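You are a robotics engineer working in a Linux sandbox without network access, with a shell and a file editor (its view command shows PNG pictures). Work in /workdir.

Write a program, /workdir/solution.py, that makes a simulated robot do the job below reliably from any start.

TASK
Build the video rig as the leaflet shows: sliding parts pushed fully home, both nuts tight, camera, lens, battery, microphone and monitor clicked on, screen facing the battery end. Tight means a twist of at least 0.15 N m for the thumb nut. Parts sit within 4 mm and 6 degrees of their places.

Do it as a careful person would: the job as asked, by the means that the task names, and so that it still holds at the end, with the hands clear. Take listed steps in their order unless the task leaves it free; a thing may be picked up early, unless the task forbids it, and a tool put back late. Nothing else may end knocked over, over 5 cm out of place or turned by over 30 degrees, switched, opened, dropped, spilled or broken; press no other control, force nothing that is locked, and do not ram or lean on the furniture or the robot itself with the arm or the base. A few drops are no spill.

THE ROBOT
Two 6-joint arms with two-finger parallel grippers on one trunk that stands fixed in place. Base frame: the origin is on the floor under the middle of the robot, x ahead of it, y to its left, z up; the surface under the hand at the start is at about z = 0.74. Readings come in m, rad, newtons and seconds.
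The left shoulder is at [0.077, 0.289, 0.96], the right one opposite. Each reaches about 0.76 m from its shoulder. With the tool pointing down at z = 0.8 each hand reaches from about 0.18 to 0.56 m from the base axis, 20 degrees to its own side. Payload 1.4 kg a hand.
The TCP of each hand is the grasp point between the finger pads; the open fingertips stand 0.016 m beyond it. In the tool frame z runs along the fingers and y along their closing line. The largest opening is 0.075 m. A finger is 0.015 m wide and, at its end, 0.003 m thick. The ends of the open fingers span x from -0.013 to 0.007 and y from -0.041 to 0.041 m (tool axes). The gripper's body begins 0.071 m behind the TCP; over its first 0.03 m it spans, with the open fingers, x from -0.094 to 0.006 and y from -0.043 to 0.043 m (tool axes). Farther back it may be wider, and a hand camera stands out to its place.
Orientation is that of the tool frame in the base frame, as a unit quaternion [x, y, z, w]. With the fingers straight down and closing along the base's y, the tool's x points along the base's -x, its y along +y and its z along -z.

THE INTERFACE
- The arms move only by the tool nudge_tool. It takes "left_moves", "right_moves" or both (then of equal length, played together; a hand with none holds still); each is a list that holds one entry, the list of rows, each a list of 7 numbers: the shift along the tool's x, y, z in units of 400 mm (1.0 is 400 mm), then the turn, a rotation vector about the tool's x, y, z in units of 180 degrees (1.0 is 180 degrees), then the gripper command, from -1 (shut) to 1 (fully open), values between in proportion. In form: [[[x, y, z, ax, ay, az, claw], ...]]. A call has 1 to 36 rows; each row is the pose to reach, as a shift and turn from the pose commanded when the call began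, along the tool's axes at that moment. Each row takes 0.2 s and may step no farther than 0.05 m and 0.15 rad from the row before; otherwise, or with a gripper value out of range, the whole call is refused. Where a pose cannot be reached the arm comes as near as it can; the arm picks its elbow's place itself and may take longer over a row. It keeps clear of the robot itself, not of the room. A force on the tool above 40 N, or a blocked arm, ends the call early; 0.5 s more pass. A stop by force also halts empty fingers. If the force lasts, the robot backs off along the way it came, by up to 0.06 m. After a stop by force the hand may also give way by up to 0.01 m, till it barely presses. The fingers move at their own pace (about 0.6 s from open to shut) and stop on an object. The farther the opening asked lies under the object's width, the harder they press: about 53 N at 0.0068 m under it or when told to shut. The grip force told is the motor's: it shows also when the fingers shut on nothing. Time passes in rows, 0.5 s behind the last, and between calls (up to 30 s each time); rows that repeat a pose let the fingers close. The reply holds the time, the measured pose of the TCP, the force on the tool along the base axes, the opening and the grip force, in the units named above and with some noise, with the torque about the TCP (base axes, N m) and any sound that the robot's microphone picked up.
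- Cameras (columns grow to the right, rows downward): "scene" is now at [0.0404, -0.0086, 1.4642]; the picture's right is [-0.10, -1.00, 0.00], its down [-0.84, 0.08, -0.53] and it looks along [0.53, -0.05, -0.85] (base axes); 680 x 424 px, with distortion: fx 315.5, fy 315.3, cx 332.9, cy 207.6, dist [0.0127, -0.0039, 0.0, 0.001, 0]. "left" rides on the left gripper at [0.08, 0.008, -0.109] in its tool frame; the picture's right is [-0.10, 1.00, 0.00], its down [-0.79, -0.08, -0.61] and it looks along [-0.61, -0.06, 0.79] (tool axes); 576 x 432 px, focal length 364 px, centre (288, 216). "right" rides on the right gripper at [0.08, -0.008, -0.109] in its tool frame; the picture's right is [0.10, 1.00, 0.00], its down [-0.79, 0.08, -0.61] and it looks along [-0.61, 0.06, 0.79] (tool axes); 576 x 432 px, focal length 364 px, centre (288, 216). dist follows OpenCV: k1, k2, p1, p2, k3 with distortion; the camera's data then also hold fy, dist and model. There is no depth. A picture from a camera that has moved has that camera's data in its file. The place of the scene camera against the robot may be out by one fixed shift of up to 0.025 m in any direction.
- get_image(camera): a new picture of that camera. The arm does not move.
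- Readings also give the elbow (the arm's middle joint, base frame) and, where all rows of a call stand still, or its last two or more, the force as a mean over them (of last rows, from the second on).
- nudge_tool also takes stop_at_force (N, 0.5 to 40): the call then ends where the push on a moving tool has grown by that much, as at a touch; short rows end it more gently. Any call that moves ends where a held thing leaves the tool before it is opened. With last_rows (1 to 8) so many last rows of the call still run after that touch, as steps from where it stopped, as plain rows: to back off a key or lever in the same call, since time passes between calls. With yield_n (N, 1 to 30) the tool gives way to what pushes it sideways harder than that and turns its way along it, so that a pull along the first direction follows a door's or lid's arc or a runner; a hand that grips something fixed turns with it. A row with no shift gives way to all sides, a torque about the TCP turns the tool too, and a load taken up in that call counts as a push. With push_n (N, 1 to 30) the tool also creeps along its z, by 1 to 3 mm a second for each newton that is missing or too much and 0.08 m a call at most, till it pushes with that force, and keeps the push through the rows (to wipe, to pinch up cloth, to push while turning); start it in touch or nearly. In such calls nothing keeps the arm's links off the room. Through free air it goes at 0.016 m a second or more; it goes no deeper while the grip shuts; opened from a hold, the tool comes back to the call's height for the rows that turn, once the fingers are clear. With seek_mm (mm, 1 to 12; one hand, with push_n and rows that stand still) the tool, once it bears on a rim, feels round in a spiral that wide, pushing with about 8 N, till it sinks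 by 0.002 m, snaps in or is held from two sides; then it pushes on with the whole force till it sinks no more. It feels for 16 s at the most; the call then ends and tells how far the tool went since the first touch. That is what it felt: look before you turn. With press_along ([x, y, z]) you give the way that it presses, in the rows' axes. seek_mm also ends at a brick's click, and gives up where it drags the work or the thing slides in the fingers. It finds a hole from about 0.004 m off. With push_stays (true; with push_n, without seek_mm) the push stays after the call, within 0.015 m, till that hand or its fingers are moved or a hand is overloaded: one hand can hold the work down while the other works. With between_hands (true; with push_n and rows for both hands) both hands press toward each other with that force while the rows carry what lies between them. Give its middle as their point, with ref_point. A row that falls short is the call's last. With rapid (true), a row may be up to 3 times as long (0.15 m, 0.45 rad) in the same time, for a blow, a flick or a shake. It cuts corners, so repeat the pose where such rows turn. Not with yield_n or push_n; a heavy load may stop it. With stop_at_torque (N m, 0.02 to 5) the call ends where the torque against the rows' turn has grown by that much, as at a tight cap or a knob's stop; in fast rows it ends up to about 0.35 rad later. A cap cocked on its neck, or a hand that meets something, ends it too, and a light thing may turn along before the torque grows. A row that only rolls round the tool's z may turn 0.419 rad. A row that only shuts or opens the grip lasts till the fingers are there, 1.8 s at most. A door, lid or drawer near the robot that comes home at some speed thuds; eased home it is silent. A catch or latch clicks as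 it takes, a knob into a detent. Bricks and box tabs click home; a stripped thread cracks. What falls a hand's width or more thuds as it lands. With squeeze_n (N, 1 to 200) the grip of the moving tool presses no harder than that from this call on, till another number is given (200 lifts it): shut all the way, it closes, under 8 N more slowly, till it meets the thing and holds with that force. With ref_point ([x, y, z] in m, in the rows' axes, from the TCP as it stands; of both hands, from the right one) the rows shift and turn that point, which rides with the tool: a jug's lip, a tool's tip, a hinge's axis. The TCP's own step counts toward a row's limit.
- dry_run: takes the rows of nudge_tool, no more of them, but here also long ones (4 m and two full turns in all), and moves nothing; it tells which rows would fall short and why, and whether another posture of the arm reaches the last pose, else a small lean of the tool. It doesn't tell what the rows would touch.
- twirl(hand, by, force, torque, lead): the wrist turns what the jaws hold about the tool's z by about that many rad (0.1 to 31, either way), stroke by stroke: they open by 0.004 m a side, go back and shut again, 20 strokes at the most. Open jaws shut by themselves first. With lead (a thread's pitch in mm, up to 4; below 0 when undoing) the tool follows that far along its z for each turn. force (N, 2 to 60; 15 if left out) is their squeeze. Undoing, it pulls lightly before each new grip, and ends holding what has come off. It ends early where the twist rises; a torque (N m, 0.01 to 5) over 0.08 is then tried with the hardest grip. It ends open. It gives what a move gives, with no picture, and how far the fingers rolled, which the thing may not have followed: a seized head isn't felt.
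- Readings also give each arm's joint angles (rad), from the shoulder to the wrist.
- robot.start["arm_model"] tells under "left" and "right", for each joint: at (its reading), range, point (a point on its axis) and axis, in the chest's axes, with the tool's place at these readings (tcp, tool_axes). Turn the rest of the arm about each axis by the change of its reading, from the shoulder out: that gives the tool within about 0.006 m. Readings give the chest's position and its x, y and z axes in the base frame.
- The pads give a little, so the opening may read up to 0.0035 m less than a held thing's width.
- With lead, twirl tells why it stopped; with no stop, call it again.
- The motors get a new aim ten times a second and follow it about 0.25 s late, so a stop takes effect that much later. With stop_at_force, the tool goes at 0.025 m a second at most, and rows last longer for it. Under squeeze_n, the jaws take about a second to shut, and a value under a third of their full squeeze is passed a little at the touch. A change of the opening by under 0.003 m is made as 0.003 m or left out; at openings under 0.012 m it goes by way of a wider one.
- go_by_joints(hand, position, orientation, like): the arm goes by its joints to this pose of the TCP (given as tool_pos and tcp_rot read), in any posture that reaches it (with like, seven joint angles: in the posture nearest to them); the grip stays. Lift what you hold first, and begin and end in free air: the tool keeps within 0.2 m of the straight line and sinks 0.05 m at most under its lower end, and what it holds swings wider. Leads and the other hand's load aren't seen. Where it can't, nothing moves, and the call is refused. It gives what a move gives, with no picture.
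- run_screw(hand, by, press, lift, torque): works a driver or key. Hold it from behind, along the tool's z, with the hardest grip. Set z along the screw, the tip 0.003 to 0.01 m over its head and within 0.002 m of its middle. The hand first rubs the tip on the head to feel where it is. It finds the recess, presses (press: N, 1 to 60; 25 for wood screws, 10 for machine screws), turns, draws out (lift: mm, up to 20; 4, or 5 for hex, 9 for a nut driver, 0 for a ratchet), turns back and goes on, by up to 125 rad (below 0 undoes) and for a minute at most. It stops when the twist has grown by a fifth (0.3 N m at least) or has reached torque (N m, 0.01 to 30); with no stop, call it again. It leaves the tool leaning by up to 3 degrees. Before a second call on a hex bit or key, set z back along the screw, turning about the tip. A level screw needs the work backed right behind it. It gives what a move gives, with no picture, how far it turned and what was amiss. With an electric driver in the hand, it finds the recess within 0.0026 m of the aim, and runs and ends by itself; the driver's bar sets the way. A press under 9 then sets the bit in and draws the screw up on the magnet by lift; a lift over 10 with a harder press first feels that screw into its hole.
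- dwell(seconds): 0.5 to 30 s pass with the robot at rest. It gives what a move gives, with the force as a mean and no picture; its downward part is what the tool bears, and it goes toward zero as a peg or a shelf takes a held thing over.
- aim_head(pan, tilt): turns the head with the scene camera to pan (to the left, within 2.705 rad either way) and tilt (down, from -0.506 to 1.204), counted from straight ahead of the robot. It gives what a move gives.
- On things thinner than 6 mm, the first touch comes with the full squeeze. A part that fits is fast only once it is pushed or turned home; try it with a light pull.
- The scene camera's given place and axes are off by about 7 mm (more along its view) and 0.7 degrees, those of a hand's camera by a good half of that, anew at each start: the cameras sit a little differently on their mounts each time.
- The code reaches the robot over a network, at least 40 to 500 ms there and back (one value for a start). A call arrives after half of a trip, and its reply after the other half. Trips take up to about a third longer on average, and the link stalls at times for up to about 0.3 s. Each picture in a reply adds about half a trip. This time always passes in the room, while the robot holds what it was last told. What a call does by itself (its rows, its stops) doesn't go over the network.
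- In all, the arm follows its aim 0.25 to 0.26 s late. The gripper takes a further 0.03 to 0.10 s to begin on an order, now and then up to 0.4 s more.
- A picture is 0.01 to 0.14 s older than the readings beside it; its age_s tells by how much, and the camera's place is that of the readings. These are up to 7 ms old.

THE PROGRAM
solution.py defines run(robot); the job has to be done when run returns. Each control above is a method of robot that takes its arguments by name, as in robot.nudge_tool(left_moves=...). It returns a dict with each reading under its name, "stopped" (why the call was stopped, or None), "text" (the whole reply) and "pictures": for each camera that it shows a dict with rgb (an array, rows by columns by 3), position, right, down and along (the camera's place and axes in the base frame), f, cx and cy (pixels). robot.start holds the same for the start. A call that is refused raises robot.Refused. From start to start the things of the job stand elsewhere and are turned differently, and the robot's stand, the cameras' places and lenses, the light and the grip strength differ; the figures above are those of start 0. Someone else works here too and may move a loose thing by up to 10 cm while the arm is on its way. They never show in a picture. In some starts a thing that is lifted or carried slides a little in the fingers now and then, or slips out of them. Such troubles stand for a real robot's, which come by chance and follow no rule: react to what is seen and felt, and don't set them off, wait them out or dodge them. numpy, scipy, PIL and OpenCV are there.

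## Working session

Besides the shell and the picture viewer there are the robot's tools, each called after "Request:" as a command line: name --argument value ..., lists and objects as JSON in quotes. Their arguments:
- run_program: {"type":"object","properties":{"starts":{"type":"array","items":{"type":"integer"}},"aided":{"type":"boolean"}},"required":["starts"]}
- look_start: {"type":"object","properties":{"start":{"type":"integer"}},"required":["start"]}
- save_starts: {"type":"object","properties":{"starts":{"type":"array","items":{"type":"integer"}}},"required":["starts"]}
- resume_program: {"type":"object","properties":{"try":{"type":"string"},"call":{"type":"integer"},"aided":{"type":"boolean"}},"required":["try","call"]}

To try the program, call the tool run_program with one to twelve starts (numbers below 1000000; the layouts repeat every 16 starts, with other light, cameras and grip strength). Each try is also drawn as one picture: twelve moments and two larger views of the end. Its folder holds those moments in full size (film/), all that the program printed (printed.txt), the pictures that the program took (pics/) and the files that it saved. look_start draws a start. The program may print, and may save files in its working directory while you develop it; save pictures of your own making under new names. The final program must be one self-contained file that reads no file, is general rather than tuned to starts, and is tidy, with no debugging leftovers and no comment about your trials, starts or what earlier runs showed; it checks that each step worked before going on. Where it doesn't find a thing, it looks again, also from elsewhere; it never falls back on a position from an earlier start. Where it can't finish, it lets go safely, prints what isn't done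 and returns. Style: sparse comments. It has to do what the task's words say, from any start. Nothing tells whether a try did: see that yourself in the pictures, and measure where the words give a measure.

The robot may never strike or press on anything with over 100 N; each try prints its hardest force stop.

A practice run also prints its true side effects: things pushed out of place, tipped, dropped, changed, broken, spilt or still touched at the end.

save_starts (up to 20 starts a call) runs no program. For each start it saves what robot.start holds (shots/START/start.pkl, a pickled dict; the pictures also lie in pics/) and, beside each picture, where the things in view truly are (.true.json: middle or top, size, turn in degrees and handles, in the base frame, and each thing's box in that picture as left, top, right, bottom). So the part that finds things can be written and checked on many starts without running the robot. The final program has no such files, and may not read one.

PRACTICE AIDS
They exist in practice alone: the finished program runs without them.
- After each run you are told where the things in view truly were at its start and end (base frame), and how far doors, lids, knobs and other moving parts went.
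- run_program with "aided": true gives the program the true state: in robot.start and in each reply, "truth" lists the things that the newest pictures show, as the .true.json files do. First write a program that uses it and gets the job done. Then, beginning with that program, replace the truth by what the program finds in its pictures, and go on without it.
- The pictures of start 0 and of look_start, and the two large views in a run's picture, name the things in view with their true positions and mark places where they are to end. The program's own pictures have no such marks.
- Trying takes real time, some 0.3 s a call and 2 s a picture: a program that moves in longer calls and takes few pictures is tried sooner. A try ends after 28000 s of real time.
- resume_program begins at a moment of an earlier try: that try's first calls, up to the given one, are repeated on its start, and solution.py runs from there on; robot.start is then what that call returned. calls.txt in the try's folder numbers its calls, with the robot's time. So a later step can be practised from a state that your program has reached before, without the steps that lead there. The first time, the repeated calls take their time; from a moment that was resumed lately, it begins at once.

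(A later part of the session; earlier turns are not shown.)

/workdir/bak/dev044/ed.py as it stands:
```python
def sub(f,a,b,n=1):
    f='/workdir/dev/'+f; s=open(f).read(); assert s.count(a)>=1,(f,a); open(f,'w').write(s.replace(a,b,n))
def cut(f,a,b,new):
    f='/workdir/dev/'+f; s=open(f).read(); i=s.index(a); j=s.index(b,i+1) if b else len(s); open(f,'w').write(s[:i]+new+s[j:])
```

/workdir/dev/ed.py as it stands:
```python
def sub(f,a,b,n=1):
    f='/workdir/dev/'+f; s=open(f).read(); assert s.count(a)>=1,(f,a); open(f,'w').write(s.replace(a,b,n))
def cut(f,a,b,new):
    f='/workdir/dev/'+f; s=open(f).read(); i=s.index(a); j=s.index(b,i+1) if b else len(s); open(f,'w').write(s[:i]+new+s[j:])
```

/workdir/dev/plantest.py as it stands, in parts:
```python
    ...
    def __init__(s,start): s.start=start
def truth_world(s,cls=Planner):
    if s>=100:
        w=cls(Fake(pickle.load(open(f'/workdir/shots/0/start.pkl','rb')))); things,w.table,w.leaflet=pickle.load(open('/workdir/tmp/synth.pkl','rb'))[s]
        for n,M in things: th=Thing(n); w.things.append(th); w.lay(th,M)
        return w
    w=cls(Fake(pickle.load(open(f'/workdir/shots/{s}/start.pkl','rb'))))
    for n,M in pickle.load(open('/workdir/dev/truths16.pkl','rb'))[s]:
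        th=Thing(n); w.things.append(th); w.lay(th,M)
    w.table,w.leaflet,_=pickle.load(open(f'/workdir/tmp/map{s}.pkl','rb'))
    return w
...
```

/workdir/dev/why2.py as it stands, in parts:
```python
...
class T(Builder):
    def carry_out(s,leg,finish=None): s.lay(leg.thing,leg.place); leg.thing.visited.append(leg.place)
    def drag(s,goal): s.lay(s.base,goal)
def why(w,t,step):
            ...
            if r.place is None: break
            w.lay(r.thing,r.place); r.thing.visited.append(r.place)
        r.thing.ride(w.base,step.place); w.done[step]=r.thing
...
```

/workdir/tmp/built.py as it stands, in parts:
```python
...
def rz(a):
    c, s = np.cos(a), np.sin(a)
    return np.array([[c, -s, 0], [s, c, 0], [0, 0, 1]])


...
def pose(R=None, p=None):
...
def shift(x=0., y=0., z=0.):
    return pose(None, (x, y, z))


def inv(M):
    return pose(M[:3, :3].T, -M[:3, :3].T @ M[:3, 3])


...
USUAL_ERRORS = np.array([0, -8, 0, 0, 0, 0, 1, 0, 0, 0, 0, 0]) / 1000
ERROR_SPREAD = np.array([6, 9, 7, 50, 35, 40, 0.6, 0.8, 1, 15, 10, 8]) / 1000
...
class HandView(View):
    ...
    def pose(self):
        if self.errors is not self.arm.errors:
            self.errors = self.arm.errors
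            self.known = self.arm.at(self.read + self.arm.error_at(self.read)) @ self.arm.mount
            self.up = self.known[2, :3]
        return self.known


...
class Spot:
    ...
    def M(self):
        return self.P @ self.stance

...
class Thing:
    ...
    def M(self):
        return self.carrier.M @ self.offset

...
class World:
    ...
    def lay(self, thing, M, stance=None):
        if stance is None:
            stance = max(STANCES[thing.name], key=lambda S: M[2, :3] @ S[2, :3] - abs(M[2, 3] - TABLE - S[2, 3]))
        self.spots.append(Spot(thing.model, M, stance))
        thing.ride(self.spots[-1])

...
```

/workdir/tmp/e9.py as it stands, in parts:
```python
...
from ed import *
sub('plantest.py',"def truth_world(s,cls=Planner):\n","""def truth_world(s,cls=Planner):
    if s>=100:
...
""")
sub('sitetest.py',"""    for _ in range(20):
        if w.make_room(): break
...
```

```bash
cd /workdir/runs; for s in 92 93 94 95 97 98 99 100 105 106 107; do echo "== $s snaps $(grep -c 'snap' 045_start$s/log.txt) pops $(grep -c 'pop' 045_start$s/log.txt) thud $(grep -c thud 045_start$s/log.txt)"; grep -E "TROUBLE|LOST|SLIP|drawn" 045_start$s/log.txt | grep -v "no way" | cut -c1-130; done
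```

```text
== 92 snaps 5 pops 0 thud 0
52   SLIP [-0.2  0.1 -0.7 -1.9 73.3  0.8]
294 TROUBLE the focus jams
299   SLIP [-1.1  0.  -1.1 -2.1 67.4 -1.9]
314 TROUBLE the left arm stopped in row 5 (left hand): the held thing left the tool; the commanded pose is now the measured one
315   LOST focus [344.4 448.4 813.4] 0.0
511   SLIP [   1.7    0.1   -3.9   -0.1 -122.8   -3.4]
== 93 snaps 4 pops 0 thud 0
== 94 snaps 5 pops 0 thud 0
371 TROUBLE the left arm would meet the robot's body
377 TROUBLE the lens is not where it was
915 TROUBLE the mic is not where it was
== 95 snaps 5 pops 0 thud 0
359   SLIP [-0.3 -0.2 -2.4  0.8 64.8  0.3]
== 97 snaps 5 pops 0 thud 0
276   SLIP [-0.4  0.1 -0.4 -0.1 66.4  0.4]
345   SLIP [-1.9  0.2 -1.  -0.9 54.  -5.3]
571 TROUBLE the left arm stopped in row 6 (left hand): the held thing left the tool; the commanded pose is now the measured one
572   LOST matte [296.3 493.6 833.1] 0.0
== 98 snaps 5 pops 0 thud 0
99   SLIP [-0.5 -0.  -5.2 -7.2 92.8 -5.3]
632 TROUBLE the plate is not where it was
650   SLIP [-1.4  0.4  2.9  6.  28.6 -7.6]
662 TROUBLE the plate is not where it was
672 TROUBLE the plate is not where it was
682 TROUBLE the plate is not where it was
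692 TROUBLE the plate is not where it was
702 TROUBLE the plate is not where it was
712 TROUBLE the plate is not where it was
== 99 snaps 5 pops 0 thud 0
943 TROUBLE the mic is not where it was
1055   SLIP [ 1.5 -0.2 -1.3 -0.1 -8.1  0.5]
1139 TROUBLE the right arm would meet the robot's body
== 100 snaps 5 pops 0 thud 0
97 TROUBLE the rod is not where it was
953   SLIP [   3.5    0.5   -5.3   -2.8 -145.8   -2. ]
== 105 snaps 5 pops 0 thud 0
207   SLIP [  3.3   0.1 -17.9  -7.  179.1   2.5]
210   SLIP [ -5.7   0.1  -2.2   2.7 226.    4.5]
213   SLIP [-4.1 -0.   2.1  0.5 89.1  1. ]
224 TROUBLE the left arm cannot reach
248   SLIP [ -0.5   0.1  -1.6  -2.5 105.8   0.3]
348   SLIP [-4.6 -0.1 -3.6 -1.7 25.9  3.2]
364 TROUBLE the right arm stopped in row 8 (right hand): the held thing left the tool; the commanded pose is now the measured one
365   LOST camera [ 330.2 -240.7  826.1] 0.0
471   drawn [-80.   0.   0.] 45.900000000000006 [ 2.6 -4.5  1.9 18.5  6.9  3.9]
474 TROUBLE the grip on the matte failed
1016   SLIP [ -1.   -0.1 -14.6   3.5 191.7  -3.9]
== 106 snaps 5 pops 0 thud 0
223 TROUBLE the grip on the focus failed
1008   SLIP [   2.9    0.2   -2.9   -2.8 -214.3   -0.1]
1015 TROUBLE the monitor is not where it was
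1032   SLIP [   2.9    0.1   -2.8    2.4 -247.    -3.1]
1041 TROUBLE the monitor is not where it was
== 107 snaps 5 pops 0 thud 0
487   drawn [-80.   0.   0.] 45.6 [-0.5 -6.6  1.9 23.7  0.5  0.1]
490 TROUBLE the grip on the matte failed
848 TROUBLE the nut is not where it was
859 TROUBLE the nut is not where it was
```

```bash
cd /workdir/runs; head -30 045_start93/log.txt | cut -c1-220; grep -E "site" 045_start93/log.txt | tail -2; head -24 045_start96/log.txt | cut -c1-220; cd ../dev; cat kin.py | sed -n 60,160p; cat motion.py
```

```text
38 DONE 75.7 survey
38 site 9.0 11.0 [430.  80.  23.] [400.  40.  50.] ['nut']
38 nut left 1.0 [445. 250. 740.] 0
42   see nut 0.48 1.00 [-3.6 -1.1  0.7  1.2  4.6 -2. ] []
42     [ov0]
46   grip nut 20.1 22.0 [ 0.4 -0.2  1.3]
47   weight 1.5
48   hold nut 0.51/0.85 0.51/0.85 0.51/0.85 49 [ 0.3  0.5  0.3 -0.8  1.1 -0.2]
50   hold nut 0.74/0.86 0.74/0.86 0.74/0.86 49 [ 0.3  0.5  0.2  0.1  2.4 -0.2]
53   down [-3.9 -1.5 -3.3 -7.7 13.1 -1. ]
57   see nut 0.57 1.00 [ 0.6 -0.2 -1.1  1.5  0.1  0.4] []
57 site 7.8 9.4 [430.  79.  23.] [400.  40.  50.] []
60   see base 0.75 0.91 [-1.7 -0.   0.8 -2.6  7.7  1.7] []
64   grip base 11.9 10.6 [-0.  -0.3 -0.3]
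66   drag [-4.6 -6.4  0.6] [  0.1  -1.4  -2.9   4.  -11.2   9.9] 11.9
67   drag [-4.6 -6.6  0.6] [ -1.5  -4.5  -2.9  -3.  -13.8  22. ] 11.9
68   drag [-4.8 -7.2  0.7] [ -0.3  -5.7  -4.2  -5.5 -11.8  -4.8] 11.9
69   drag [-4.8 -8.1  0.6] [ -0.2  -5.8  -5.2  -5.4 -18.9 -10.6] 11.9
70   drag [-4.9 -9.   0.6] [  0.1  -5.9  -5.   -6.2 -19.2 -11.7] 11.9
71   drag [-4.9 -9.9  0.6] [  0.   -5.5  -5.   -4.4 -18.7 -11. ] 11.9
72   drag [ -4.8 -10.7   0.5] [  0.5  -3.9  -5.1  -0.7 -13.3 -12.7] 11.9
76   see base 0.74 0.92 [ 0.9  2.5  1.5  4.1 10.1 -2.1] []
76 site 7.5 7.6 [416.  67.  37.] [400.  40.  50.] []
79   see base 0.74 0.92 [-0.9  0.   1.1  1.2  7.9  2.6] []
83   grip base 11.9 10.6 [-0.3  0.   0.3]
85   drag [-4.6 -7.7  0.5] [  1.3  -1.   -2.4   8.6 -13.5  -0.5] 11.9
86   drag [-4.4 -7.8  0.5] [  0.8  -3.3  -3.3   4.7 -15.7  -0.6] 11.9
87   drag [-4.3 -8.3  0.5] [ -0.1  -4.5  -3.9   1.6 -16.2  -2.5] 11.9
88   drag [-4.3 -9.   0.5] [  0.2  -3.6  -4.2   4.5 -17.4  -4.6] 11.9
89   drag [-4.2 -9.5  0.4] [ -0.1  -3.5  -4.8   5.5 -14.8  -2. ] 11.9
76 site 7.5 7.6 [416.  67.  37.] [400.  40.  50.] []
94 site 5.6 5.6 [401.  46.  50.] [401.  46.  50.] []
38 DONE 72.4 survey
38 site 20.6 inf [ 543.   89. -150.] [440. -80. -60.] ['mic', 'camera', 'lens']
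38 lens left 1.0 [461.5 520.  764.2] 0
42   see lens 0.55 1.00 [ 1.4  2.3  2.1  1.5 -5.3 -4.1] [-0.055]
45   grip lens 46.9 48.4 [-0.1 -0.6  0.1]
46   weight 3.1
47   hold lens 0.64/0.98 0.64/0.98 0.64/0.98 423 [ 0.7  0.1 -1.2 -0.1 -3.2 -1.8]
49   hold lens 0.74/0.97 0.73/0.97 0.73/0.97 422 [ 0.9  0.1 -1.4 -0.1 -7.9 -0.9]
52   down [-0.8 -1.4 -0.4 -3.3  5.4 -4.1]
56   see lens 0.70 1.00 [-1.9 -9.7 -0.  -6.4 12.2  4.6] [-0.064]
56 site 19.4 inf [ 543.   88. -150.] [440. -80. -60.] ['mic', 'camera']
56 mic right 3.6 [ 493.1 -351.2  755.5] 2
60   see mic 0.50 0.78 [ 1.3  1.8  1.2 -3.9 10.4 16.3] []
66   grip mic 29.4 30.0 [ 0.  -0.7 -0.8]
67   weight 2.9
68   hold mic 0.73/0.81 0.72/0.81 0.72/0.81 175 [ 2.3 -0.3  0.1  4.   2.3 15.3]
70   hold mic 0.65/0.81 0.64/0.81 0.64/0.81 177 [ 2.5 -0.2 -0.1  1.5 -1.3 14.7]
73   down [ 1.9  1.2 -0.5  4.2  3.7  3.3]
77   see mic 0.52 0.76 [ 0.1  1.5 -0.8  3.8 -3.9  7. ] []
77 site 18.2 inf [ 543.   88. -150.] [440. -80. -60.] ['camera']
77 camera right 4.2 [ 458.7 -275.   785. ] 45
80   see camera 0.42 1.00 [ 0.1  4.6 -1.   1.1  3.   9.7] [-0.148]
80     [ov0]
82   see camera 0.44 1.00 [ 0.3  3.9 -0.3 -2.1  1.7  7.9] [-0.162]
    return M


def shift(x=0., y=0., z=0.):
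    return pose(None, (x, y, z))


def inv(M):
    return pose(M[:3, :3].T, -M[:3, :3].T @ M[:3, 3])


def apply(M, pts):
    return np.asarray(pts) @ M[:3, :3].T + M[:3, 3]


def unit(v):
    v = np.asarray(v, float)
    return v / np.linalg.norm(v)


def wrap(a):
    return (a + PI) % (2 * PI) - PI


DOWN = np.diag([-1., 1, -1])
SIDE = {'left': 1, 'right': -1}
UPPER, FORE, FORE_BEND, WRIST = 0.264, 0.25224, 0.24017, 0.0741
HAND = np.array([0.044, 0, 0.1662])
Q_MIN = np.array([-2.58, -1.535, 0.035, -1.535, 0.035, -2.059])
Q_MAX = np.array([3.01, 2.059, 3.054, 1.535, 3.106, 2.059])


def root(side):
    return np.array([0.06, 0.3 * SIDE[side], 0.96])


def chain(side, q):
    s = SIDE[side]
    R1 = rz(-s * q[0])
    p2 = root(side) + 0.02 * R1[:, 0]
    p3 = p2 + R1 @ ry(q[1])[:, 2] * UPPER
    p4 = p3 + R1 @ ry(q[1] + q[2] - FORE_BEND)[:, 2] * FORE
    R4 = R1 @ ry(q[1] + q[2] + q[3])
    p5 = p4 + R4[:, 2] * WRIST
    R6 = R4 @ rx(-s * (q[4] - PI / 2)) @ rz(-s * q[5])
    points = np.array([root(side), p2, p3, p4, p5, p5])
    axes = np.array([-s * Z, R1[:, 1], R1[:, 1], R1[:, 1], -s * R4[:, 0], -s * R6[:, 2]])
    return pose(R6, p5 + R6 @ HAND), points, axes


def fk(side, q):
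    return chain(side, q)[0]


def jacobian(side, q, point=None):
    M, points, axes = chain(side, q)
    return np.hstack([np.cross(axes, (M[:3, 3] if point is None else point) - points), axes]).T


def ik_all(side, M):
    """Joint angles for a stack of tool poses; NaN where the wrist is out of reach."""
    s, R = SIDE[side], M[..., :3, :3]
    w = M[..., :3, 3] - R @ HAND - root(side)
    az = np.arctan2(w[..., 1], w[..., 0])
    c, n = np.cos(az)[..., None], np.sin(az)[..., None]
    out, across, up = c * R[..., 0, :] + n * R[..., 1, :], c * R[..., 1, :] - n * R[..., 0, :], R[..., 2, :]
    pitch = np.arctan2(out[..., 2], up[..., 2]) % (2 * PI)
    first = np.cos(pitch)[..., None] * out - np.sin(pitch)[..., None] * up
    yaw, roll = -np.arcsin(np.clip(across[..., 2], -1, 1)), np.arctan2(-first[..., 1], first[..., 0])
    r = np.hypot(w[..., 0], w[..., 1]) - 0.02 - WRIST * np.sin(pitch)
    h = w[..., 2] - WRIST * np.cos(pitch)
    c = (r * r + h * h - UPPER ** 2 - FORE ** 2) / (2 * UPPER * FORE)
    bend = np.arccos(np.where(np.abs(c) < 1, c, np.nan))
    q2 = np.arctan2(r, h) - np.arctan2(FORE * np.sin(bend), UPPER + FORE * c)
    q3 = bend + FORE_BEND
    return np.stack([-s * az, q2, q3, wrap(pitch - q2 - q3), PI / 2 - s * yaw, -s * roll], -1)


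def slack(q):
    """How far the joints are from their limits and the elbow from being straight."""
    room = np.minimum(np.minimum(q - Q_MIN, Q_MAX - q).min(-1), (q[..., 2] - FORE_BEND - 0.2) / 2)
    return np.nan_to_num(room, nan=-1.0)


def between(A, B, t):
    return pose(A[:3, :3] @ rexp(t * rlog(A[:3, :3].T @ B[:3, :3])), A[:3, 3] + t * (B[:3, 3] - A[:3, 3]))


def gap(A, B):
    return np.linalg.norm(A[:3, 3] - B[:3, 3]), np.linalg.norm(rlog(A[:3, :3].T @ B[:3, :3]))


def line(A, B, step=0.01, turn=0.06):
    d, a = gap(A, B)
    n = int(max(d / step, a / turn)) + 1
    return [between(A, B, (i + 1) / n) for i in range(n)]
import itertools
from world import *

SURVEY = np.array([(0.35, -0.14, 2.03, 1.3, 1.21, 0.48), (0.72, 0.67, 0.83, 1.43, 1.98, -1.57),
                   (0.12, -0.06, 1.78, 1.27, 2.0, -1.41), (0.1, 0.58, 0.89, 1.38, 1.6, -1.7),
                   (-0.64, 0.37, 1.39, 1.28, 1.58, -1.69), (-0.89, 0.37, 1.39, 1.28, 1.58, -1.69),
                   (-0.35, 0.58, 0.89, 1.38, 1.54, 1.7), (-0.11, 0.37, 1.39, 1.28, 1.56, 1.69)])
PARK = np.array([-0.9, -0.1, 1.7, 1.4, PI / 2, 0])
RAISE = np.array([0, -1, 0.2, 0.3, 0, 0])


def bezier(points, t):
    points = np.repeat(np.array(points)[:, None], len(t), 1)
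    while len(points) > 1:
        points = points[:-1] + t[:, None] * np.diff(points, axis=0)
    return points[0]


def paced(arm, points):
    """Joint angles along a curve, a row apart, easing in and out."""
    qs = bezier(points, np.linspace(0, 1, 25))
    tips = np.array([arm.at(q)[:3, 3] for q in qs])
    rows = np.maximum(np.linalg.norm(np.diff(tips, axis=0), axis=1) / 0.03, np.abs(np.diff(qs, axis=0)).max(1) / 0.1)
    rows = np.r_[0, np.cumsum(rows + 1e-9)]
    t = np.linspace(0, 1, int(rows[-1]) + 3)[1:]
    t -= 0.6 * np.sin(2 * PI * t) / (2 * PI)
    return bezier(points, np.interp(t * rows[-1], rows, np.linspace(0, 1, 25)))


class Mover(World):
    """Moves the arms through free air, and looks around."""

    def other(self, arm):
        return self.arms[1 - self.arms.index(arm)]

    def clearance(self, arm, q, bodies, opening=None, load=None, table=True):
        """How far the arm and its load, given as balls in the tool frame, stay from everything."""
        M, balls, other = arm.at(q), arm.balls(q, opening), self.other(arm)
        rooms = [stand_distance(placed(fk(arm.side, q - arm.error_at(q)) @ inv(M), balls))]
        if load is not None:
            balls = np.vstack([balls, placed(M, load)])
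            rooms.append(stand_distance(balls) + 0.012)
        if other.busy:
            rooms.append(arm_distance(balls, other.balls(other.q)))
        return min(*rooms, table_distance(balls) if table else 1, leaflet_distance(balls, self.leaflet),
                   body_distance(balls, bodies))

    def route(self, arm, start, end):
        bodies = self.bodies(arm.held)
        load = skin_balls(arm.held.model, arm.held.offset)[::2] if arm.held else None
        ends = [(arm.at(q)[:3, 3], self.clearance(arm, q, bodies, load=load)) for q in (start, end)]
        lifts = sorted(itertools.product((0, 0.12, 0.25, 0.45, 0.7), repeat=2), key=lambda h: sum(h) + max(h))
        best, most = None, -0.012
        for k in range(150):
            vias = np.array([start, end]) + np.outer(lifts[k % 25], RAISE)
            vias += RNG.normal(size=(2, 6)) * 0.06 * (k // 25)
            vias = np.clip(vias, Q_MIN + 0.1, np.maximum(Q_MAX - 0.1, [start, end]))
            qs, worst = paced(arm, [start, vias[0], vias[0], vias[1], vias[1], end]), 0
            for q in RNG.permutation(qs):
                tip = arm.at(q)[:3, 3]
                wanted = min(0.025, *(room - 0.003 + 0.15 * np.linalg.norm(tip - p) for p, room in ends))
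                worst = min(worst, self.clearance(arm, q, bodies, load=load) - wanted)
                if worst <= most:
                    break
            if worst == 0:
                return qs
            if worst > most:
                best, most = qs, worst
        if best is None:
            raise Trouble(f'no free way for the {arm.side} arm')
        return best

    def move(self, arm, q, shake=False):
        arm.get_in_step()
        arm.bias = np.zeros(6)
        arm.play([*self.route(arm, arm.q, q), *(arm.shaken(q) if shake else [])])
        arm.goal, arm.parked = arm.at(q), False

    def park(self, arm):
        if not arm.parked and not arm.busy:
            self.move(arm, PARK + arm.error_at(PARK))
            arm.parked = True

    def travel(self, arm, M, shake=False):
        q, room = arm.solve(M)
        if room < -0.02:
            raise Trouble(f'the {arm.side} arm cannot reach')
        self.park(self.other(arm))
        self.move(arm, q, shake)

    def sweep(self, arm, poses):
        """Pictures from high above the table, with the readings that belong to them."""
        self.park(self.other(arm))
        shots = []
        for q in poses:
            self.move(arm, q + arm.error_at(q))
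            shots.append((arm.picture(), arm.read, arm.width))
            arm.opening = 0
        return shots

    def look_from(self, arm, poses):
        arm.opening = 0
        return [HandView(arm, *shot) for shot in self.sweep(arm, poses)]

    def look_everywhere(self):
        poses = SURVEY + RNG.uniform(-1, 1, SURVEY.shape) * [0.2, 0.05, 0.05, 0.1, 0.2, 0.25]
        return [view for arm in self.arms for view in self.look_from(arm, poses)]

    def look_around(self, centre, count=3):
        """Views that between them show the table around a point more than once."""
        points = np.r_[centre[:2], TABLE + 0.02] + RNG.normal(size=(150, 3)) * [0.08, 0.08, 0]
        options, seen, chosen = [], np.zeros(len(points)), []
        for arm in self.arms:
            for q in RNG.uniform((-1, -0.3, 0.8, 1.1, 1.2, -1.8), (1.1, 0.8, 2.2, 1.43, 1.95, 1.8), (500, 6)):
                T = arm.at(q + arm.error_at(q))
                P = apply(inv(T @ arm.mount), points)
                if T[2, 3] > TABLE + 0.15 and P[:, 2].min() > 0.05:
                    uv = arm.bare.project(P)
                    shown = arm.bare.inside(uv, 25) & (arm.bare.block_depth(uv) > 1)
                    options.append((arm, q, shown / np.maximum(np.linalg.norm(P, axis=1), 0.33)))
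        while options and len(chosen) < count:
            arm, q, shown = options.pop(np.argmax([o[2] @ 0.7 ** seen - 40 * sum(
                np.abs(o[1] - q).max() < 0.6 or o[0] is not arm for arm, q in chosen) for o in options]))
            if self.clearance(arm, q + arm.error_at(q), self.bodies()) > 0.028:
                chosen.append((arm, q))
                seen += shown
        return [view for arm, q in chosen for view in self.look_from(arm, [q])]

    def search(self, thing):
        """Finds a thing that has left its place, and whatever else has moved around there."""
        views, centre, thing.astray = [], thing.centre, False
        for attempt in range(4):
            views += self.look_everywhere() if attempt % 2 else self.look_around(centre)
            lost = {t: t.carrier for t in self.things if t.loose and t is not thing and self.gone(t, views)}
            lost[thing] = thing.carrier
            for t in lost:
                t.carrier = None
            for t, spot in lost.items():
                found = self.find(t, views, spot)
                t.carrier = t.carrier or spot
                t.trusted = gap(t.M, spot.M)[0] < 0.008
                dbg('  found' if found else '  not found', t.name, t.centre * 1000, 'was', apply(spot.M, t.model.centre) * 1000, t.M[2, :3])
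            if found:
                break
        candidates.cache_clear()
        if thing.elusive and not found:
            raise Hopeless(f'the {thing.name} is nowhere to be seen')
        thing.elusive = not found

    def survey(self):
        views = []
        for arm in self.arms:
            shots = self.sweep(arm, SURVEY)
            first = [(self.robot.start['pictures'][arm.side], None, self.robot.start[arm.side + '_gripper_width'])]
            arm.mount = find_mount(arm.side, [(View(p), width) for p, _, width in first + shots[:2]], arm.mount)
            views += [HandView(arm, *shot) for shot in shots]
            arm.bare = views[-1]
        rough = self.calibrate(views)
        self.things = [Thing(name) for name in KINDS]
        found = self.take_stock(views)
        self.spots = [spot for spot in self.spots if spot not in rough]
        adjust(self.arms, self.spots)
        for _ in range(2):
            if not found:
                views += self.look_everywhere()
                found = self.take_stock(views)
        self.map_table(views)
        candidates.cache_clear()
        if not found:
            raise Trouble('not found: ' + ', '.join(t.name for t in self.things if not t.carrier))
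```

```bash
cd /workdir/dev; export OMP_NUM_THREADS=1 OPENBLAS_NUM_THREADS=1; python - <<'EOF'
from ed import *
sub('plantest.py',"def truth_world(s,cls=Planner):\n","""def jitter(w,M,p=0.003,a=0.03):
    c=shift(*M[:2,3],0); return c@pose(rz(w.R.normal()*a),np.r_[w.R.normal(size=2)*p,0])@inv(c)@M if hasattr(w,'R') else M
def truth_world(s,cls=Planner):
    if s>=1000:
        w=truth_world(s%1000,cls); w.R=R=np.random.default_rng(s)
        for a in w.arms:
            H=np.diag(1/ERROR_SPREAD**2); C=np.linalg.inv(H+a.tip_firmness); a.errors=R.multivariate_normal(C@H@USUAL_ERRORS,C)
        D=pose(rz(R.normal()*.008),np.r_[R.normal(size=2)*.003,0])
        for t in w.things: w.lay(t,D@t.M)
        return w
""")
for f in ('sitetest.py','why2.py'):
    sub(f,"s.lay(leg.thing,leg.place)","s.lay(leg.thing,jitter(s,leg.place))")
    sub(f,"s.lay(s.base,goal)","s.lay(s.base,jitter(s,goal,.004,.03))")
    sub(f,"w.lay(r.thing,r.place)","w.lay(r.thing,r.place if r.thing.name in('rod','filter') else jitter(w,r.place))")
EOF
(python why2.py ../tmp/m1.png 1013 2013 3013 4013 5013 6013 > ../tmp/w1.txt 2>&1 &  python why2.py ../tmp/m2.png 1000 2000 3000 4000 5000 > ../tmp/w2.txt 2>&1; wait); cat ../tmp/w1.txt ../tmp/w2.txt
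```

```text
1013
  nut [567.2  39.2 748. ] -102 [0. 0. 1.] 0 {'l reach': 208, 'l []': 3, "l ['base', 'plate', 'battery']": 1, "l ['base', 'rod', 'plate', 'camera', 'battery']": 1, "l ['base', 'plate', 'camera', 'battery']": 1, "l ['base', 'rod', 'focus', 'camera', 'lens']": 1, "l ['plate', 'camera']": 1, 'l fit []': 72, 'r reach': 212, "r ['mic']": 1, "r ['base', 'rod', 'plate', 'camera', 'battery']": 1, "r ['base', 'rod', 'focus', 'camera', 'lens']": 1, 'r []': 1} [-0.16, -0.15] places 448 [(26, 6), (29, -39), (31, -45), (31, -33), (31, -27), (31, -21), (37, -39), (38, -45), (38, -33), (38, -27), (44, -39), (46, -45), (46, -33), (46, -27)]
  monitor [ 626.2 -421.3  752.5] 7 [ 1.   0.  -0.1] 0 {'l reach': 33, 'l fit []': 2, 'r reach': 32, 'r []': 1} [-0.79, 0.02] places 832 [(34, -41), (34, -35), (34, -29), (34, -23), (40, -17), (41, -41), (41, -35), (41, -29), (41, -23), (47, -39), (47, -33), (47, -27), (47, -21)]
2013
  monitor [ 624.3 -418.8  752.5] 7 [ 1.   0.  -0.1] 0 {'l reach': 33, 'l fit []': 2, 'r reach': 25, 'r []': 8} [-0.73, -0.71] places 832 [(34, -41), (34, -35), (34, -29), (34, -23), (41, -41), (41, -35), (41, -29), (41, -23), (43, -17), (47, -39), (47, -33), (47, -27), (47, -21)]
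3013
4013
5013
  nut [559.5  51.6 748. ] -101 [0. 0. 1.] 0 {'l reach': 208, 'l []': 3, "l ['base', 'plate', 'battery']": 1, "l ['base', 'rod', 'plate', 'camera', 'battery']": 1, "l ['base', 'plate', 'camera', 'battery']": 1, "l ['base', 'rod', 'focus', 'camera', 'lens']": 1, "l ['plate', 'camera']": 1, 'l fit []': 72, 'r reach': 210, "r ['mic']": 1, "r ['base', 'rod', 'plate', 'camera', 'battery']": 1, "r ['base', 'rod', 'focus', 'camera', 'lens']": 1, "r ['camera']": 1, 'r []': 2} [-0.18, -0.16] places 448 [(29, -39), (31, -45), (31, -33), (31, -27), (31, -21), (37, -39), (38, -45), (38, -33), (38, -27), (38, -21), (44, -39), (46, -45), (46, -33), (46, -27)]
  monitor [ 630.6 -407.2  752.5] 8 [ 1.   0.  -0.1] 0 {'l reach': 33, 'l fit []': 2, 'r reach': 25, 'r []': 8} [-0.77, -0.75] places 896 [(34, -41), (34, -35), (34, -29), (34, -23), (38, -17), (41, -41), (41, -35), (41, -29), (41, -23), (44, -15), (47, -39), (47, -33), (47, -27), (47, -21)]
6013
  monitor [ 621.5 -419.1  752.5] 7 [ 1.   0.  -0.1] 0 {'l reach': 33, 'l fit []': 2, 'r reach': 25, 'r []': 8} [-0.7, -0.68] places 834 [(26, 6), (34, -41), (34, -35), (34, -29), (34, -23), (41, -41), (41, -35), (41, -29), (41, -23), (46, -15), (47, -39), (47, -33), (47, -27), (47, -21)]
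1000
2000
3000
4000
5000
```

View /workdir/tmp/m1.png

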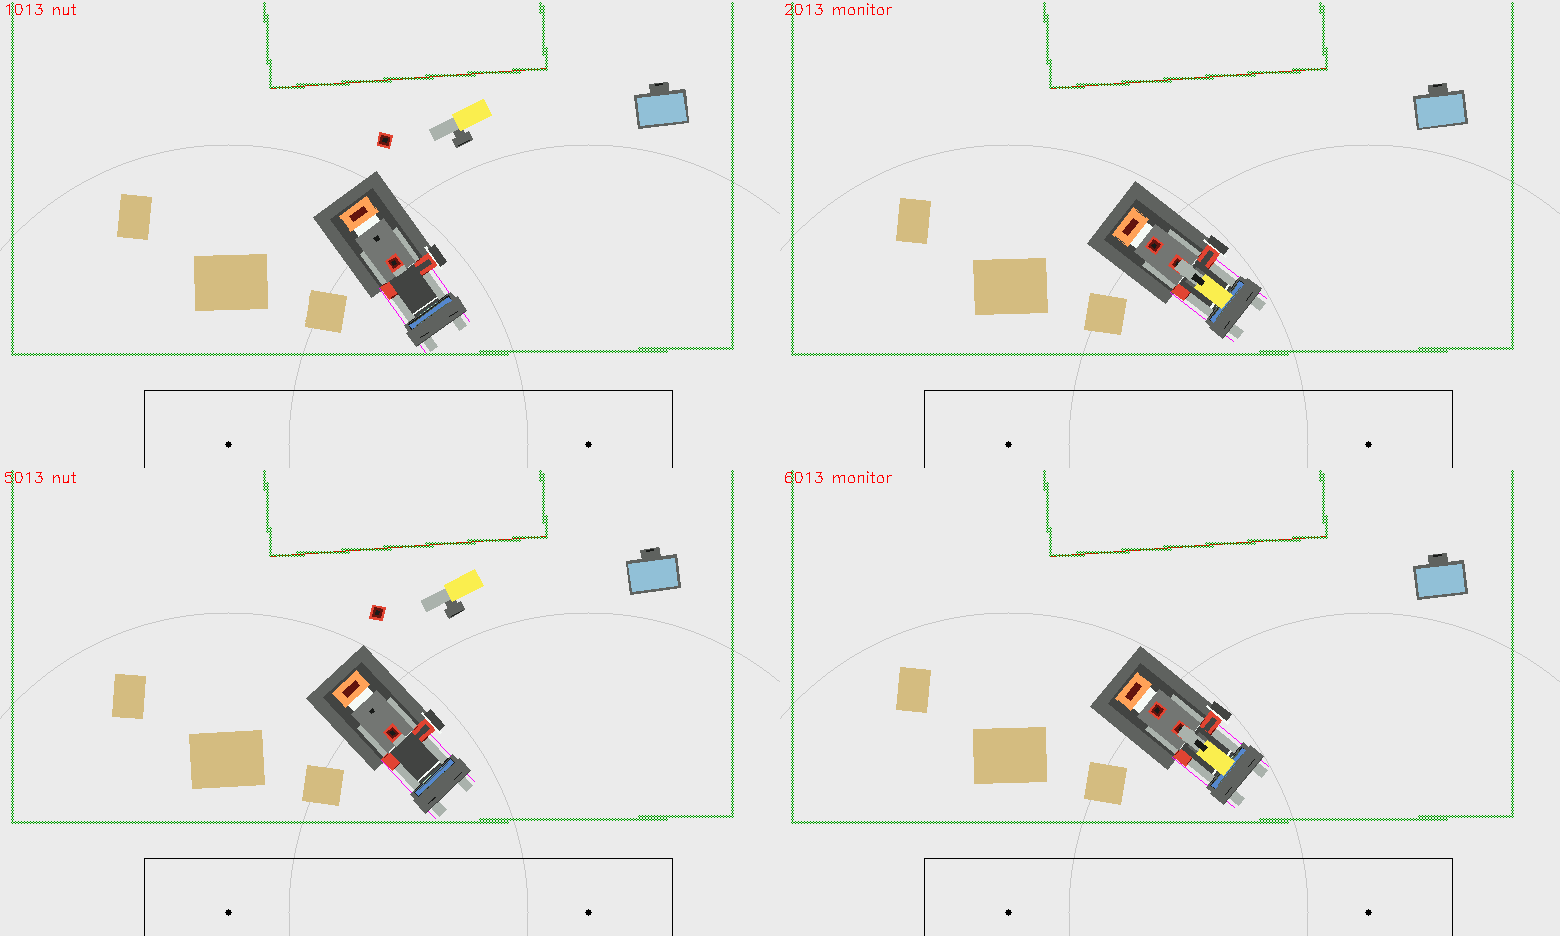

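```bash
cd /workdir/dev; cat models.py | cut -c1-200; sed -n 110,175p world.py; grep -n "def margin" -A12 world.py; cat space.py
```

```text
from shapes import *

SHAPES = {
    'base': [box(pm(82.5), pm(65), (0, 13.5), 'dark', 3), box((-77.5, 63.5), pm(43), (13.5, 46), 'black'),
             cyl(2, (46, 53.5), (-57.5, 0), 5.8, 'steel', 0.8), cyl(2, (46, 53.5), (-7.5, 0), 5.8, 'steel', 0.8),
             box((37.7, 48.3), pm(14.3), (46, 58), 'brass', 1.5), *rod_holes(-77.5, -1, 31.1)],
    'rod': [cyl(0, pm(100), (0, 0), 15, 'steel', 1)],
    'focus': [box(pm(12.4), pm(43), (-13, 13.4), 'red'), box(pm(12.2), (-56.4, -43.7), (-2, 42), 'red'),
              cyl(1, (-59.6, -56.4), (0, 22.2), 46, 'white'), cyl(1, (-72, -59.6), (0, 22.2), 35, 'black', 1.5),
              cyl(0, pm(4), (-37.3, 44.3), 24.5, 'black'),
              *rod_holes(-12.4, -1, 0, 'dark red'), *rod_holes(12.4, 1, 0, 'dark red')],
    'matte': [box(pm(16), pm(43), (-13, 16.5), 'black'), box((-24, 4), pm(52), (16.5, 96), 'dark'),
              box((4, 16), pm(48), (16.5, 96), 'dark'), decal(2, 96, 1, (8.6, 0), (9, 82.5), 'hole'),
              decal(0, 16, 1, (0, 55), 38.5, 'open'), decal(0, -24, -1, (0, 56.2), (99, 75), 'black'),
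              *rod_holes(-16, -1, 0), *rod_holes(16, 1, 0)],
    'filter': [box(pm(3.5), pm(40), (0, 79), 'blue'), box(pm(3.6), pm(16), (79, 101), 'blue', 1.2),
               decal(0, 3.5, 1, (0, 39.5), (64, 62), 'tint'), decal(0, -3.5, -1, (0, 39.5), (64, 62), 'tint')],
    'plate': [box((-48, 86), pm(22), (0, 8.7), 'white'), box((-86, -48), pm(22), (0, 8.7), 'yellow'),
              box((-78, -58), pm(4.1), (8.7, 17.5), 'yellow', 1), box((62, 74), pm(6), (8.7, 17.5), 'black', 1),
              decal(2, 8.7, 1, (-25, 0), 7.3, 'hole'), decal(2, 8.7, 1, (25, 0), 7.3, 'hole')],
    'camera': [box(pm(45), pm(29), (0, 9.6), 'black'), box(pm(45), pm(29), (9.6, 70), 'grey', 3),
               cyl(2, (70, 87.5), (-25, 0), 5.7, 'steel', 0.5), cyl(2, (70, 87.5), (25, 0), 5.7, 'steel', 0.5),
               decal(0, -45, -1, (0, 40), 50, 'silver'), decal(0, -45.1, -1, (0, 40), 22.5, 'grey'),
               decal(2, 0, -1, (-25, 0), 6.6, 'hole'), decal(2, 0, -1, (25, 0), 6.6, 'hole')],
    'lens': [cyl(0, (-73, -68), (0, 0), 47.5, 'black'), cyl(0, (-68, -64.5), (0, 0), 48, 'white'),
             cyl(0, (-64.5, 0), (0, 0), 48.4, 'black', 3), cyl(0, (0, 10), (0, 0), 21.5, 'steel', 1),
             decal(0, -73, -1, (0, 0), 40, 'glass')],
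    'battery': [box(pm(16), pm(28), (0, 60), 'orange', 2.5), decal(1, 28, 1, (0, 41.4), (19.5, 23.3), 'black'),
                decal(1, -28, -1, (0, 41.4), (19.5, 23.3), 'black'), decal(2, 0, -1, (0, 0), (11, 29), 'dark red')],
    'nut': [cyl(2, (5, 16), (0, 0), 22, 'red'), cyl(2, (0, 5), (0, 0), 14, 'dark red'),
            decal(2, 16, 1, (0, 0), 6.1, 'hole')],
    'mic': [box(pm(15), pm(15), (0, 14), 'dark', 1.5), box(pm(8), pm(5.5), (14, 28), 'dark'),
            cyl(0, (-3.2, 42.3), (0, 36.3), 19.8, 'steel'), cyl(0, (-60.7, -3.2), (0, 36.3), 28.8, 'yellow', 3),
            decal(2, 0, -1, (0, 0), (20.7, 8.7), 'hole')],
    'monitor': [box(pm(15), pm(15), (0, 14), 'dark', 1.5), box(pm(8), pm(42), (14, 68), 'dark', 1.5),
                decal(0, 8, 1, (0, 41), (76, 46), 'screen'), decal(2, 0, -1, (0, 0), (12.6, 12.6), 'hole')],
    'rod rest': [box(pm(60), pm(45), (0, 11.6), 'wood'),
                 *(box((x - 6, x + 6), (y - 2, y + 2), (11.6, 16.6), 'wood') for x in pm(45) for y in pm(15) + pm(35))],
    'lens rest': [box(pm(30), pm(30), (0, 4), 'wood'), box(pm(30), (17, 23), (4, 13), 'wood'),
                  box(pm(30), (-23, -17), (4, 13), 'wood')],
    'filter rest': [box(pm(25), pm(35), (0, 4.3), 'wood'), box((4.3, 14), pm(35), (4.3, 29.7), 'wood'),
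                    box((-14, -4.3), pm(35), (4.3, 29.7), 'wood')],
}
# What lies on each rest to begin with, and where on it, in mm.
CRADLED = {'rod rest': [('rod', (0, 25, 19.1)), ('rod', (0, -25, 19.1))], 'lens rest': [('lens', (35.5, 0, 30))],
           'filter rest': [('filter', (0, 0, 4.4))]}
for rest, parts in CRADLED.items():
    SHAPES['full ' + rest] = sum((at(SHAPES[name], *place) for name, place in parts), SHAPES[rest])
        return isinstance(self.carrier, Spot)

    @property
    def loose(self):
        return self.lying and self.name != 'base'

    @property
    def portable(self):
        cradled = self.name in ('rod', 'filter') and self.centre[2] > TABLE + 0.015
        return self.loose and self.name not in CRADLED and not cradled and not self.stuck


@functools.lru_cache(400)
def candidates(view, name, fallen=False):
    model, found = MODELS[name], []
    for _, k, P in rough_poses(view, name, range(len(STANCES[name] if fallen else USUAL[name]))):
        M = inv(view.pose) @ P @ STANCES[name][k]
        found.append(Match(view, model, M, doubt(view, model, M, 0.003, 0.14, 0.006, 0.035)))
        found[-1].stance = STANCES[name][k]
    return [m for m in found if m.shown > 0.4 and m.quality > 0.2]


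class World:
    """What is known of the things and of the arms' errors."""

    def __init__(self, robot):
        self.robot, self.arms, self.done = robot, [Arm(robot, side) for side in SIDE], {}
        self.things, self.spots, self.table, self.leaflet = [], [], np.zeros((1, 3)), on_table(0.55, 0.05, 0)

    def all(self, name):
        return [t for t in self.things if t.name == name]

    @property
    def base(self):
        return self.all('base')[0]

    def bodies(self, *without, view=None):
        frame = inv(view.pose) if view else np.eye(4)
        bodies = [(t.model, frame @ t.M) for t in self.things if t not in without and t.known]
        return bodies + [(STAND, frame)] * bool(view)

    def lay(self, thing, M, stance=None):
        if stance is None:
            stance = max(STANCES[thing.name], key=lambda S: M[2, :3] @ S[2, :3] - abs(M[2, 3] - TABLE - S[2, 3]))
        self.spots.append(Spot(thing.model, M, stance))
        thing.ride(self.spots[-1])

    def match(self, view, thing, slide=0.002, spin=0.03, M=None):
        M = inv(view.pose) @ (thing.M if M is None else M)
        return Match(view, thing.model, M, doubt(view, thing.model, M, slide, spin), self.bodies(thing, view=view))

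    def matches(self, views, thing, M=None):
        centre = apply(thing.M if M is None else M, thing.model.centre)
        found = []
        for view in views:
            c = apply(inv(view.pose), centre)
            if 0.03 < c[2] < 0.7 and view.inside(view.project(c), -0.5 * thing.model.radius * view.f / c[2]):
                found.append(self.match(view, thing, 0.003, 0.05, M))
        return [m for m in found if m.shown > 0.25]

    def gone(self, thing, views):
        """Whether these views show that a thing is no longer in its place."""
        looks = [agreement(v, thing.model, inv(v.pose) @ thing.M, self.bodies(thing, view=v))[:2] + (v,) for v in views
                 if 0.08 < apply(inv(v.pose), thing.centre)[2] < 0.55]
        looks = [(colours, view) for shown, colours, view in looks if shown > 0.55]
        if not looks or max(colours for colours, _ in looks) > 0.6:
270:    def margin(self, points, edges=True):
271-        """How far points of the table are from the leaflet and from the table's edges."""
272-        p = (points - self.leaflet[:2, 3]) @ self.leaflet[:2, :2]
273-        return np.minimum(-(points @ self.table[:, :2].T + self.table[:, 2]).max(-1) if edges else 1,
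274-                          np.maximum(-p[..., 0], np.abs(p[..., 1]) - 0.23))
275-
276-    def take_stock(self, views):
277-        """Finds the things that are still unknown, and parts the rests from what lies on them."""
278-        for thing in [t for t in self.things if not t.carrier]:
279-            if self.find(thing, views) and thing.name.startswith('full '):
280-                rest = Thing(thing.name[5:])
281-                self.lay(rest, thing.M)
282-                self.things[self.things.index(thing)] = rest
import functools
from hand import *

# Sections of a finger in mm: z, back edge, front edge, thickness.
FINGER = np.array([(16, -3, 0, 3), (8, -10.5, 7.7, 3.3), (0, -18, 7.7, 4), (-15, -31, 7.7, 6.5), (-34, -50, 8, 14),
                   (-48, -94, 8, 20), (-66, -94, 8.5, 24)])
STAND = Model([box((-50, 150), pm(440), (780, 842), 'grey'), box((-50, 75), pm(65), (842, 1400), 'black')], 0.05)


@functools.cache
def hand_shape(side, opening):
    """Balls (x, y, z, radius) over the hand's surface, for an opening in mm."""
    balls = []
    for z in (16, 12, 8, 3, -3, -9, -15, -24, -34, -41, -48, -57, -66):
        back, front, thick = (np.interp(-z, -FINGER[:, 0], FINGER[:, k]) for k in (1, 2, 3))
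        for x in np.linspace(back, front, int((front - back) / (5 if z > -20 else 14)) + 2):
            balls += [(x, s * (opening / 2 + t), z, 0) for s in (1, -1) for t in (0, thick)]
    balls += [(x, y, -80, 13) for x in np.linspace(-81, -5, 5) for y in np.linspace(-32, 32, 5)]
    balls += [(-44, 0, z, 33) for z in (-110, -135, -160, -185)] + [(x, 0, -122, 14) for x in (0, 20, 40, 60)]
    balls += [(x, 6 * SIDE[side] + y, z, 14) for x, z in ((78, -131), (96, -115), (92, -135), (82, -114))
              for y in (-12, 12)]
    return np.array(balls) / 1000


def link_balls(side, q):
    """Balls over the forearm, the wrist and the motor that stands out from it."""
    _, p, axes = chain(side, q)
    t = np.linspace(0, 1, 7)[:, None]
    centres = [p[2] + t * (p[3] - p[2]), p[3] + t[3::3] * (p[4] - p[3]), p[4] + t[3:] * 0.085 * SIDE[side] * axes[4]]
    return np.column_stack([np.vstack(centres), [0.042] * 9 + [0.035] * 4])


def placed(M, balls):
    return np.column_stack([apply(M, balls[:, :3]), balls[:, 3]])


def skin_balls(model, M):
    return np.column_stack([apply(M, model.skin), np.zeros(len(model.skin))])


def stand_distance(balls):
    """To the robot's own slab, shoulders and pole, with the margin that it keeps from them."""
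    x, y, z, r = balls.T
    slab = np.array([x - 0.165, np.abs(y) - 0.46, z - 0.857])
    slab = np.linalg.norm(np.maximum(slab, 0), axis=0) + np.minimum(slab.max(0), 0)
    shoulders = np.maximum(np.hypot(x - 0.06, np.abs(y) - 0.3) - np.where(z > 0.92, 0.057, 0.037), z - 1.01)
    return (np.minimum(np.minimum(slab, shoulders), np.maximum(x - 0.09, np.abs(y) - 0.08)) - r).min()


def leaflet_distance(balls, foot):
    x, y, z = ((balls[:, :3] - foot[:3, 3]) @ foot[:3, :3]).T
    return (np.maximum(np.maximum(0.4 * z - 0.92 * x, np.abs(y) - 0.23), z - 0.3) - balls[:, 3]).min()


def arm_distance(balls, others):
    others = others[others[:, 3] > 0]
    return (np.linalg.norm(balls[:, None, :3] - others[:, :3], axis=2) - balls[:, 3:] - others[:, 3]).min() - 0.015


def table_distance(balls):
    return (balls[:, 2] - balls[:, 3]).min() - TABLE


def body_distance(balls, bodies, enough=0.03):
    for model, M in bodies:
        p = (balls[:, :3] - M[:3, 3]) @ M[:3, :3]
        near = (np.abs(p - model.centre) - model.size / 2).max(1) - balls[:, 3] < enough
        if near.any():
            enough = min(enough, (model.distance(p[near]) - balls[near, 3]).min())
    return enough
```

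```bash
cd /workdir/dev; sed -n 1,60p detect.py; sed -n 175,240p world.py; sed -n 276,290p world.py; grep -n "def slots" -A10 *.py
```

```text
from space import *


def stance(name, R=np.eye(3)):
    """The pose of a part that lies turned by R, with its middle over the origin and the table at z = 0."""
    model = MODELS[name]
    return pose(R, -np.r_[(R @ model.centre)[:2], (model.skin @ R[2]).min()])


def on_table(x, y, yaw):
    return pose(rz(yaw), (x, y, TABLE))


QUARTER = PI / 2
# The ways in which each thing can lie: the usual ones, and those after a fall.
USUAL = {name: [np.eye(3)] for name in SHAPES}
USUAL.update(camera=[np.eye(3), rx(QUARTER), rx(-QUARTER)], battery=[np.eye(3), ry(QUARTER)],
             mic=[np.eye(3), rx(1.6), rx(-1.6)], monitor=[np.eye(3), ry(-1.69)], filter=[ry(QUARTER)])
FALLEN = {'focus': [ry(1.3), ry(-1.3)], 'matte': [ry(QUARTER), ry(-QUARTER)], 'lens': [ry(-QUARTER)],
          'camera': [ry(QUARTER), ry(-QUARTER)], 'battery': [ry(-QUARTER), rx(QUARTER), rx(-QUARTER), rx(PI)],
          'monitor': [rx(QUARTER), rx(-QUARTER), ry(1.69)], 'nut': [rx(PI), ry(QUARTER)], 'mic': [ry(-0.506)]}
STANCES = {name: [stance(name, R) for R in USUAL[name] + FALLEN.get(name, [])] for name in SHAPES}
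for (name, place), *_ in CRADLED.values():
    STANCES[name].append(shift(-MODELS[name].centre[0], 0, place[2] / 1000))
ANCHOR = {'focus': 'red', 'nut': 'red', 'battery': 'orange', 'plate': 'light', 'mic': 'yellow', 'rod': 'light',
          'monitor': 'dark', 'filter': 'blue', 'full filter rest': 'blue', 'full rod rest': 'wood',
          'rod rest': 'wood', 'lens rest': 'wood', 'filter rest': 'wood'}
CELLS, SHIFTS, YAWS = 28, 9, 24


def billboard(n, cell):
    u = (np.arange(n) - (n - 1) / 2) * cell
    return np.stack([*np.meshgrid(u, u), np.ones((n, n))], -1)


def facing(direction):
    right = unit(np.cross(direction, Z) + 1e-9 * Y)
    return np.column_stack([right, np.cross(unit(direction), right), unit(direction)])


def rim(mask):
    return (cv2.dilate(mask.astype(np.uint8), np.ones((5, 5), np.uint8)[1:-1, 1:-1]) > 0) & ~mask


@functools.cache
def templates(name, k, elevation):
    """For each yaw, the paints of a patch of pixels and the weights with which they speak for the part."""
    model, S, distance = MODELS[name], STANCES[name][k], 0.45
    R = facing(np.array([np.cos(elevation), 0, -np.sin(elevation)]))
    eye = inv(pose(R, apply(S, model.centre) - distance * R[:, 2]))
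    rays = billboard(CELLS, 2.3 * model.radius / CELLS / distance).reshape(-1, 3)
    paints, weights = [], []
    for yaw in np.arange(YAWS) * 2 * PI / YAWS:
        _, body, _, _, paint = cast_rays(rays, [(model, eye @ pose(rz(yaw)) @ S)])
        mask = body >= 0
        ring = rim(mask.reshape(CELLS, CELLS)).ravel()
        paints.append(paint)
        weights.append(0.6 * mask / mask.sum() + 0.4 * ring / ring.sum())
    return np.array(paints, np.uint8), np.array(weights, np.float32)[..., None]

        if not looks or max(colours for colours, _ in looks) > 0.6:
            return False
        matches = [self.match(view, thing, 0.006, 0.08) for _, view in looks]
        return all(m.quality < 0.22 and m.shown > 0.4 for m in matches)

    def best_twin(self, thing, matches, lead=0.0):
        """The turn of a thing that its looks speak for, if not the one assumed."""
        def vote(m, R):
            edges = colours = 0
            if thing.name in ('matte', 'battery'):
                edges = self.match(m.view, thing, 0.005, 0.08, turned(thing.model, m.place, R)).quality - m.quality
            if thing.name != 'matte':
                others = self.bodies(thing, view=m.view)
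                colours = preference(m.view, thing.model, m.M, turned(thing.model, m.M, R), others)
            return edges / 5 + colours

        votes = [(sum(vote(m, R) for m in matches), R) for R in TWINS.get(thing.name, [])]
        most, R = max(votes, key=lambda v: v[0], default=(0, None))
        return R if most > lead else None

    def slots(self, thing):
        """The free places for a thing on its rest."""
        return [M for rest in self.all(thing.name + ' rest') if rest.known for _, place in CRADLED[rest.name]
                for M in (rest.M @ pose(rz(yaw)) @ shift(*np.array(place) / 1000) for yaw in (0, PI))
                if body_distance(skin_balls(thing.model, M), self.bodies(thing, rest)) > 0.005]

    def find(self, thing, views, last=None):
        """Looks for a thing anywhere in these views, and lays it where it is found. It may have a last known spot."""
        model, bodies, guesses, best, most = thing.model, self.bodies(thing), [], None, 0.08
        for m in sorted((m for v in views for m in candidates(v, thing.name, bool(last))), key=lambda m: -m.quality):
            spot = Spot(model, m.place, m.stance)
            core = np.array([(*apply(spot.M, model.centre), 0.008), (*spot.P[:3, 3], 0.002)])
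            free = body_distance(skin_balls(model, spot.M), bodies) > -0.004 and body_distance(core, bodies) > 0
            near = [gap(spot.P, g.P) for g in guesses if g.stance is spot.stance]
            if free and len(guesses) < 6 and not any(d < 0.02 and (a < 0.3 or thing.name == 'nut') for d, a in near):
                guesses.append(spot)
        if last:
            guesses += [last] + [Spot(model, M, STANCES[thing.name][-1]) for M in self.slots(thing)]
        for spot in guesses:
            matches = self.matches(views, thing, spot.M)
            support = sum(m.shown * (m.quality - 0.28) for m in matches)
            if support > most:
                best, most = (spot, matches), support
        if not best:
            return False
        spot, matches = best
        R = self.best_twin(thing, matches)
        self.lay(thing, spot.M if R is None else turned(model, spot.M, R))
        for m in matches if R is None else self.matches(views, thing):
            if m.quality > 0.3:
                thing.carrier.add(m)
        adjust(self.arms, self.spots)
        return True

    def calibrate(self, views):
        """A first fit of the arms' errors, on the things that are hard to mistake."""
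        spots = []
        for name in PLAIN:
            found = [max(c, key=lambda m: m.quality) for c in (candidates(v, name) for v in views) if c]
            if found:
                best = max(found, key=lambda m: m.quality)
                spots.append(Spot(MODELS[name], best.place, best.stance))
                for m in found:
                    d, a = gap(m.place, best.place)
                    if m.quality > 0.35 and d < 0.12 and a < 0.5:
                        spots[-1].add(m)
    def take_stock(self, views):
        """Finds the things that are still unknown, and parts the rests from what lies on them."""
        for thing in [t for t in self.things if not t.carrier]:
            if self.find(thing, views) and thing.name.startswith('full '):
                rest = Thing(thing.name[5:])
                self.lay(rest, thing.M)
                self.things[self.things.index(thing)] = rest
                for name, place in CRADLED[rest.name]:
                    self.things.append(Thing(name))
                    self.lay(self.things[-1], thing.M @ shift(*np.array(place) / 1000), STANCES[name][-1])
        return all(t.carrier for t in self.things)
world.py:195:    def slots(self, thing):
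world.py-196-        """The free places for a thing on its rest."""
world.py-197-        return [M for rest in self.all(thing.name + ' rest') if rest.known for _, place in CRADLED[rest.name]
world.py-198-                for M in (rest.M @ pose(rz(yaw)) @ shift(*np.array(place) / 1000) for yaw in (0, PI))
world.py-199-                if body_distance(skin_balls(thing.model, M), self.bodies(thing, rest)) > 0.005]
world.py-200-
world.py-201-    def find(self, thing, views, last=None):
world.py-202-        """Looks for a thing anywhere in these views, and lays it where it is found. It may have a last known spot."""
world.py-203-        model, bodies, guesses, best, most = thing.model, self.bodies(thing), [], None, 0.08
world.py-204-        for m in sorted((m for v in views for m in candidates(v, thing.name, bool(last))), key=lambda m: -m.quality):
world.py-205-            spot = Spot(model, m.place, m.stance)
```

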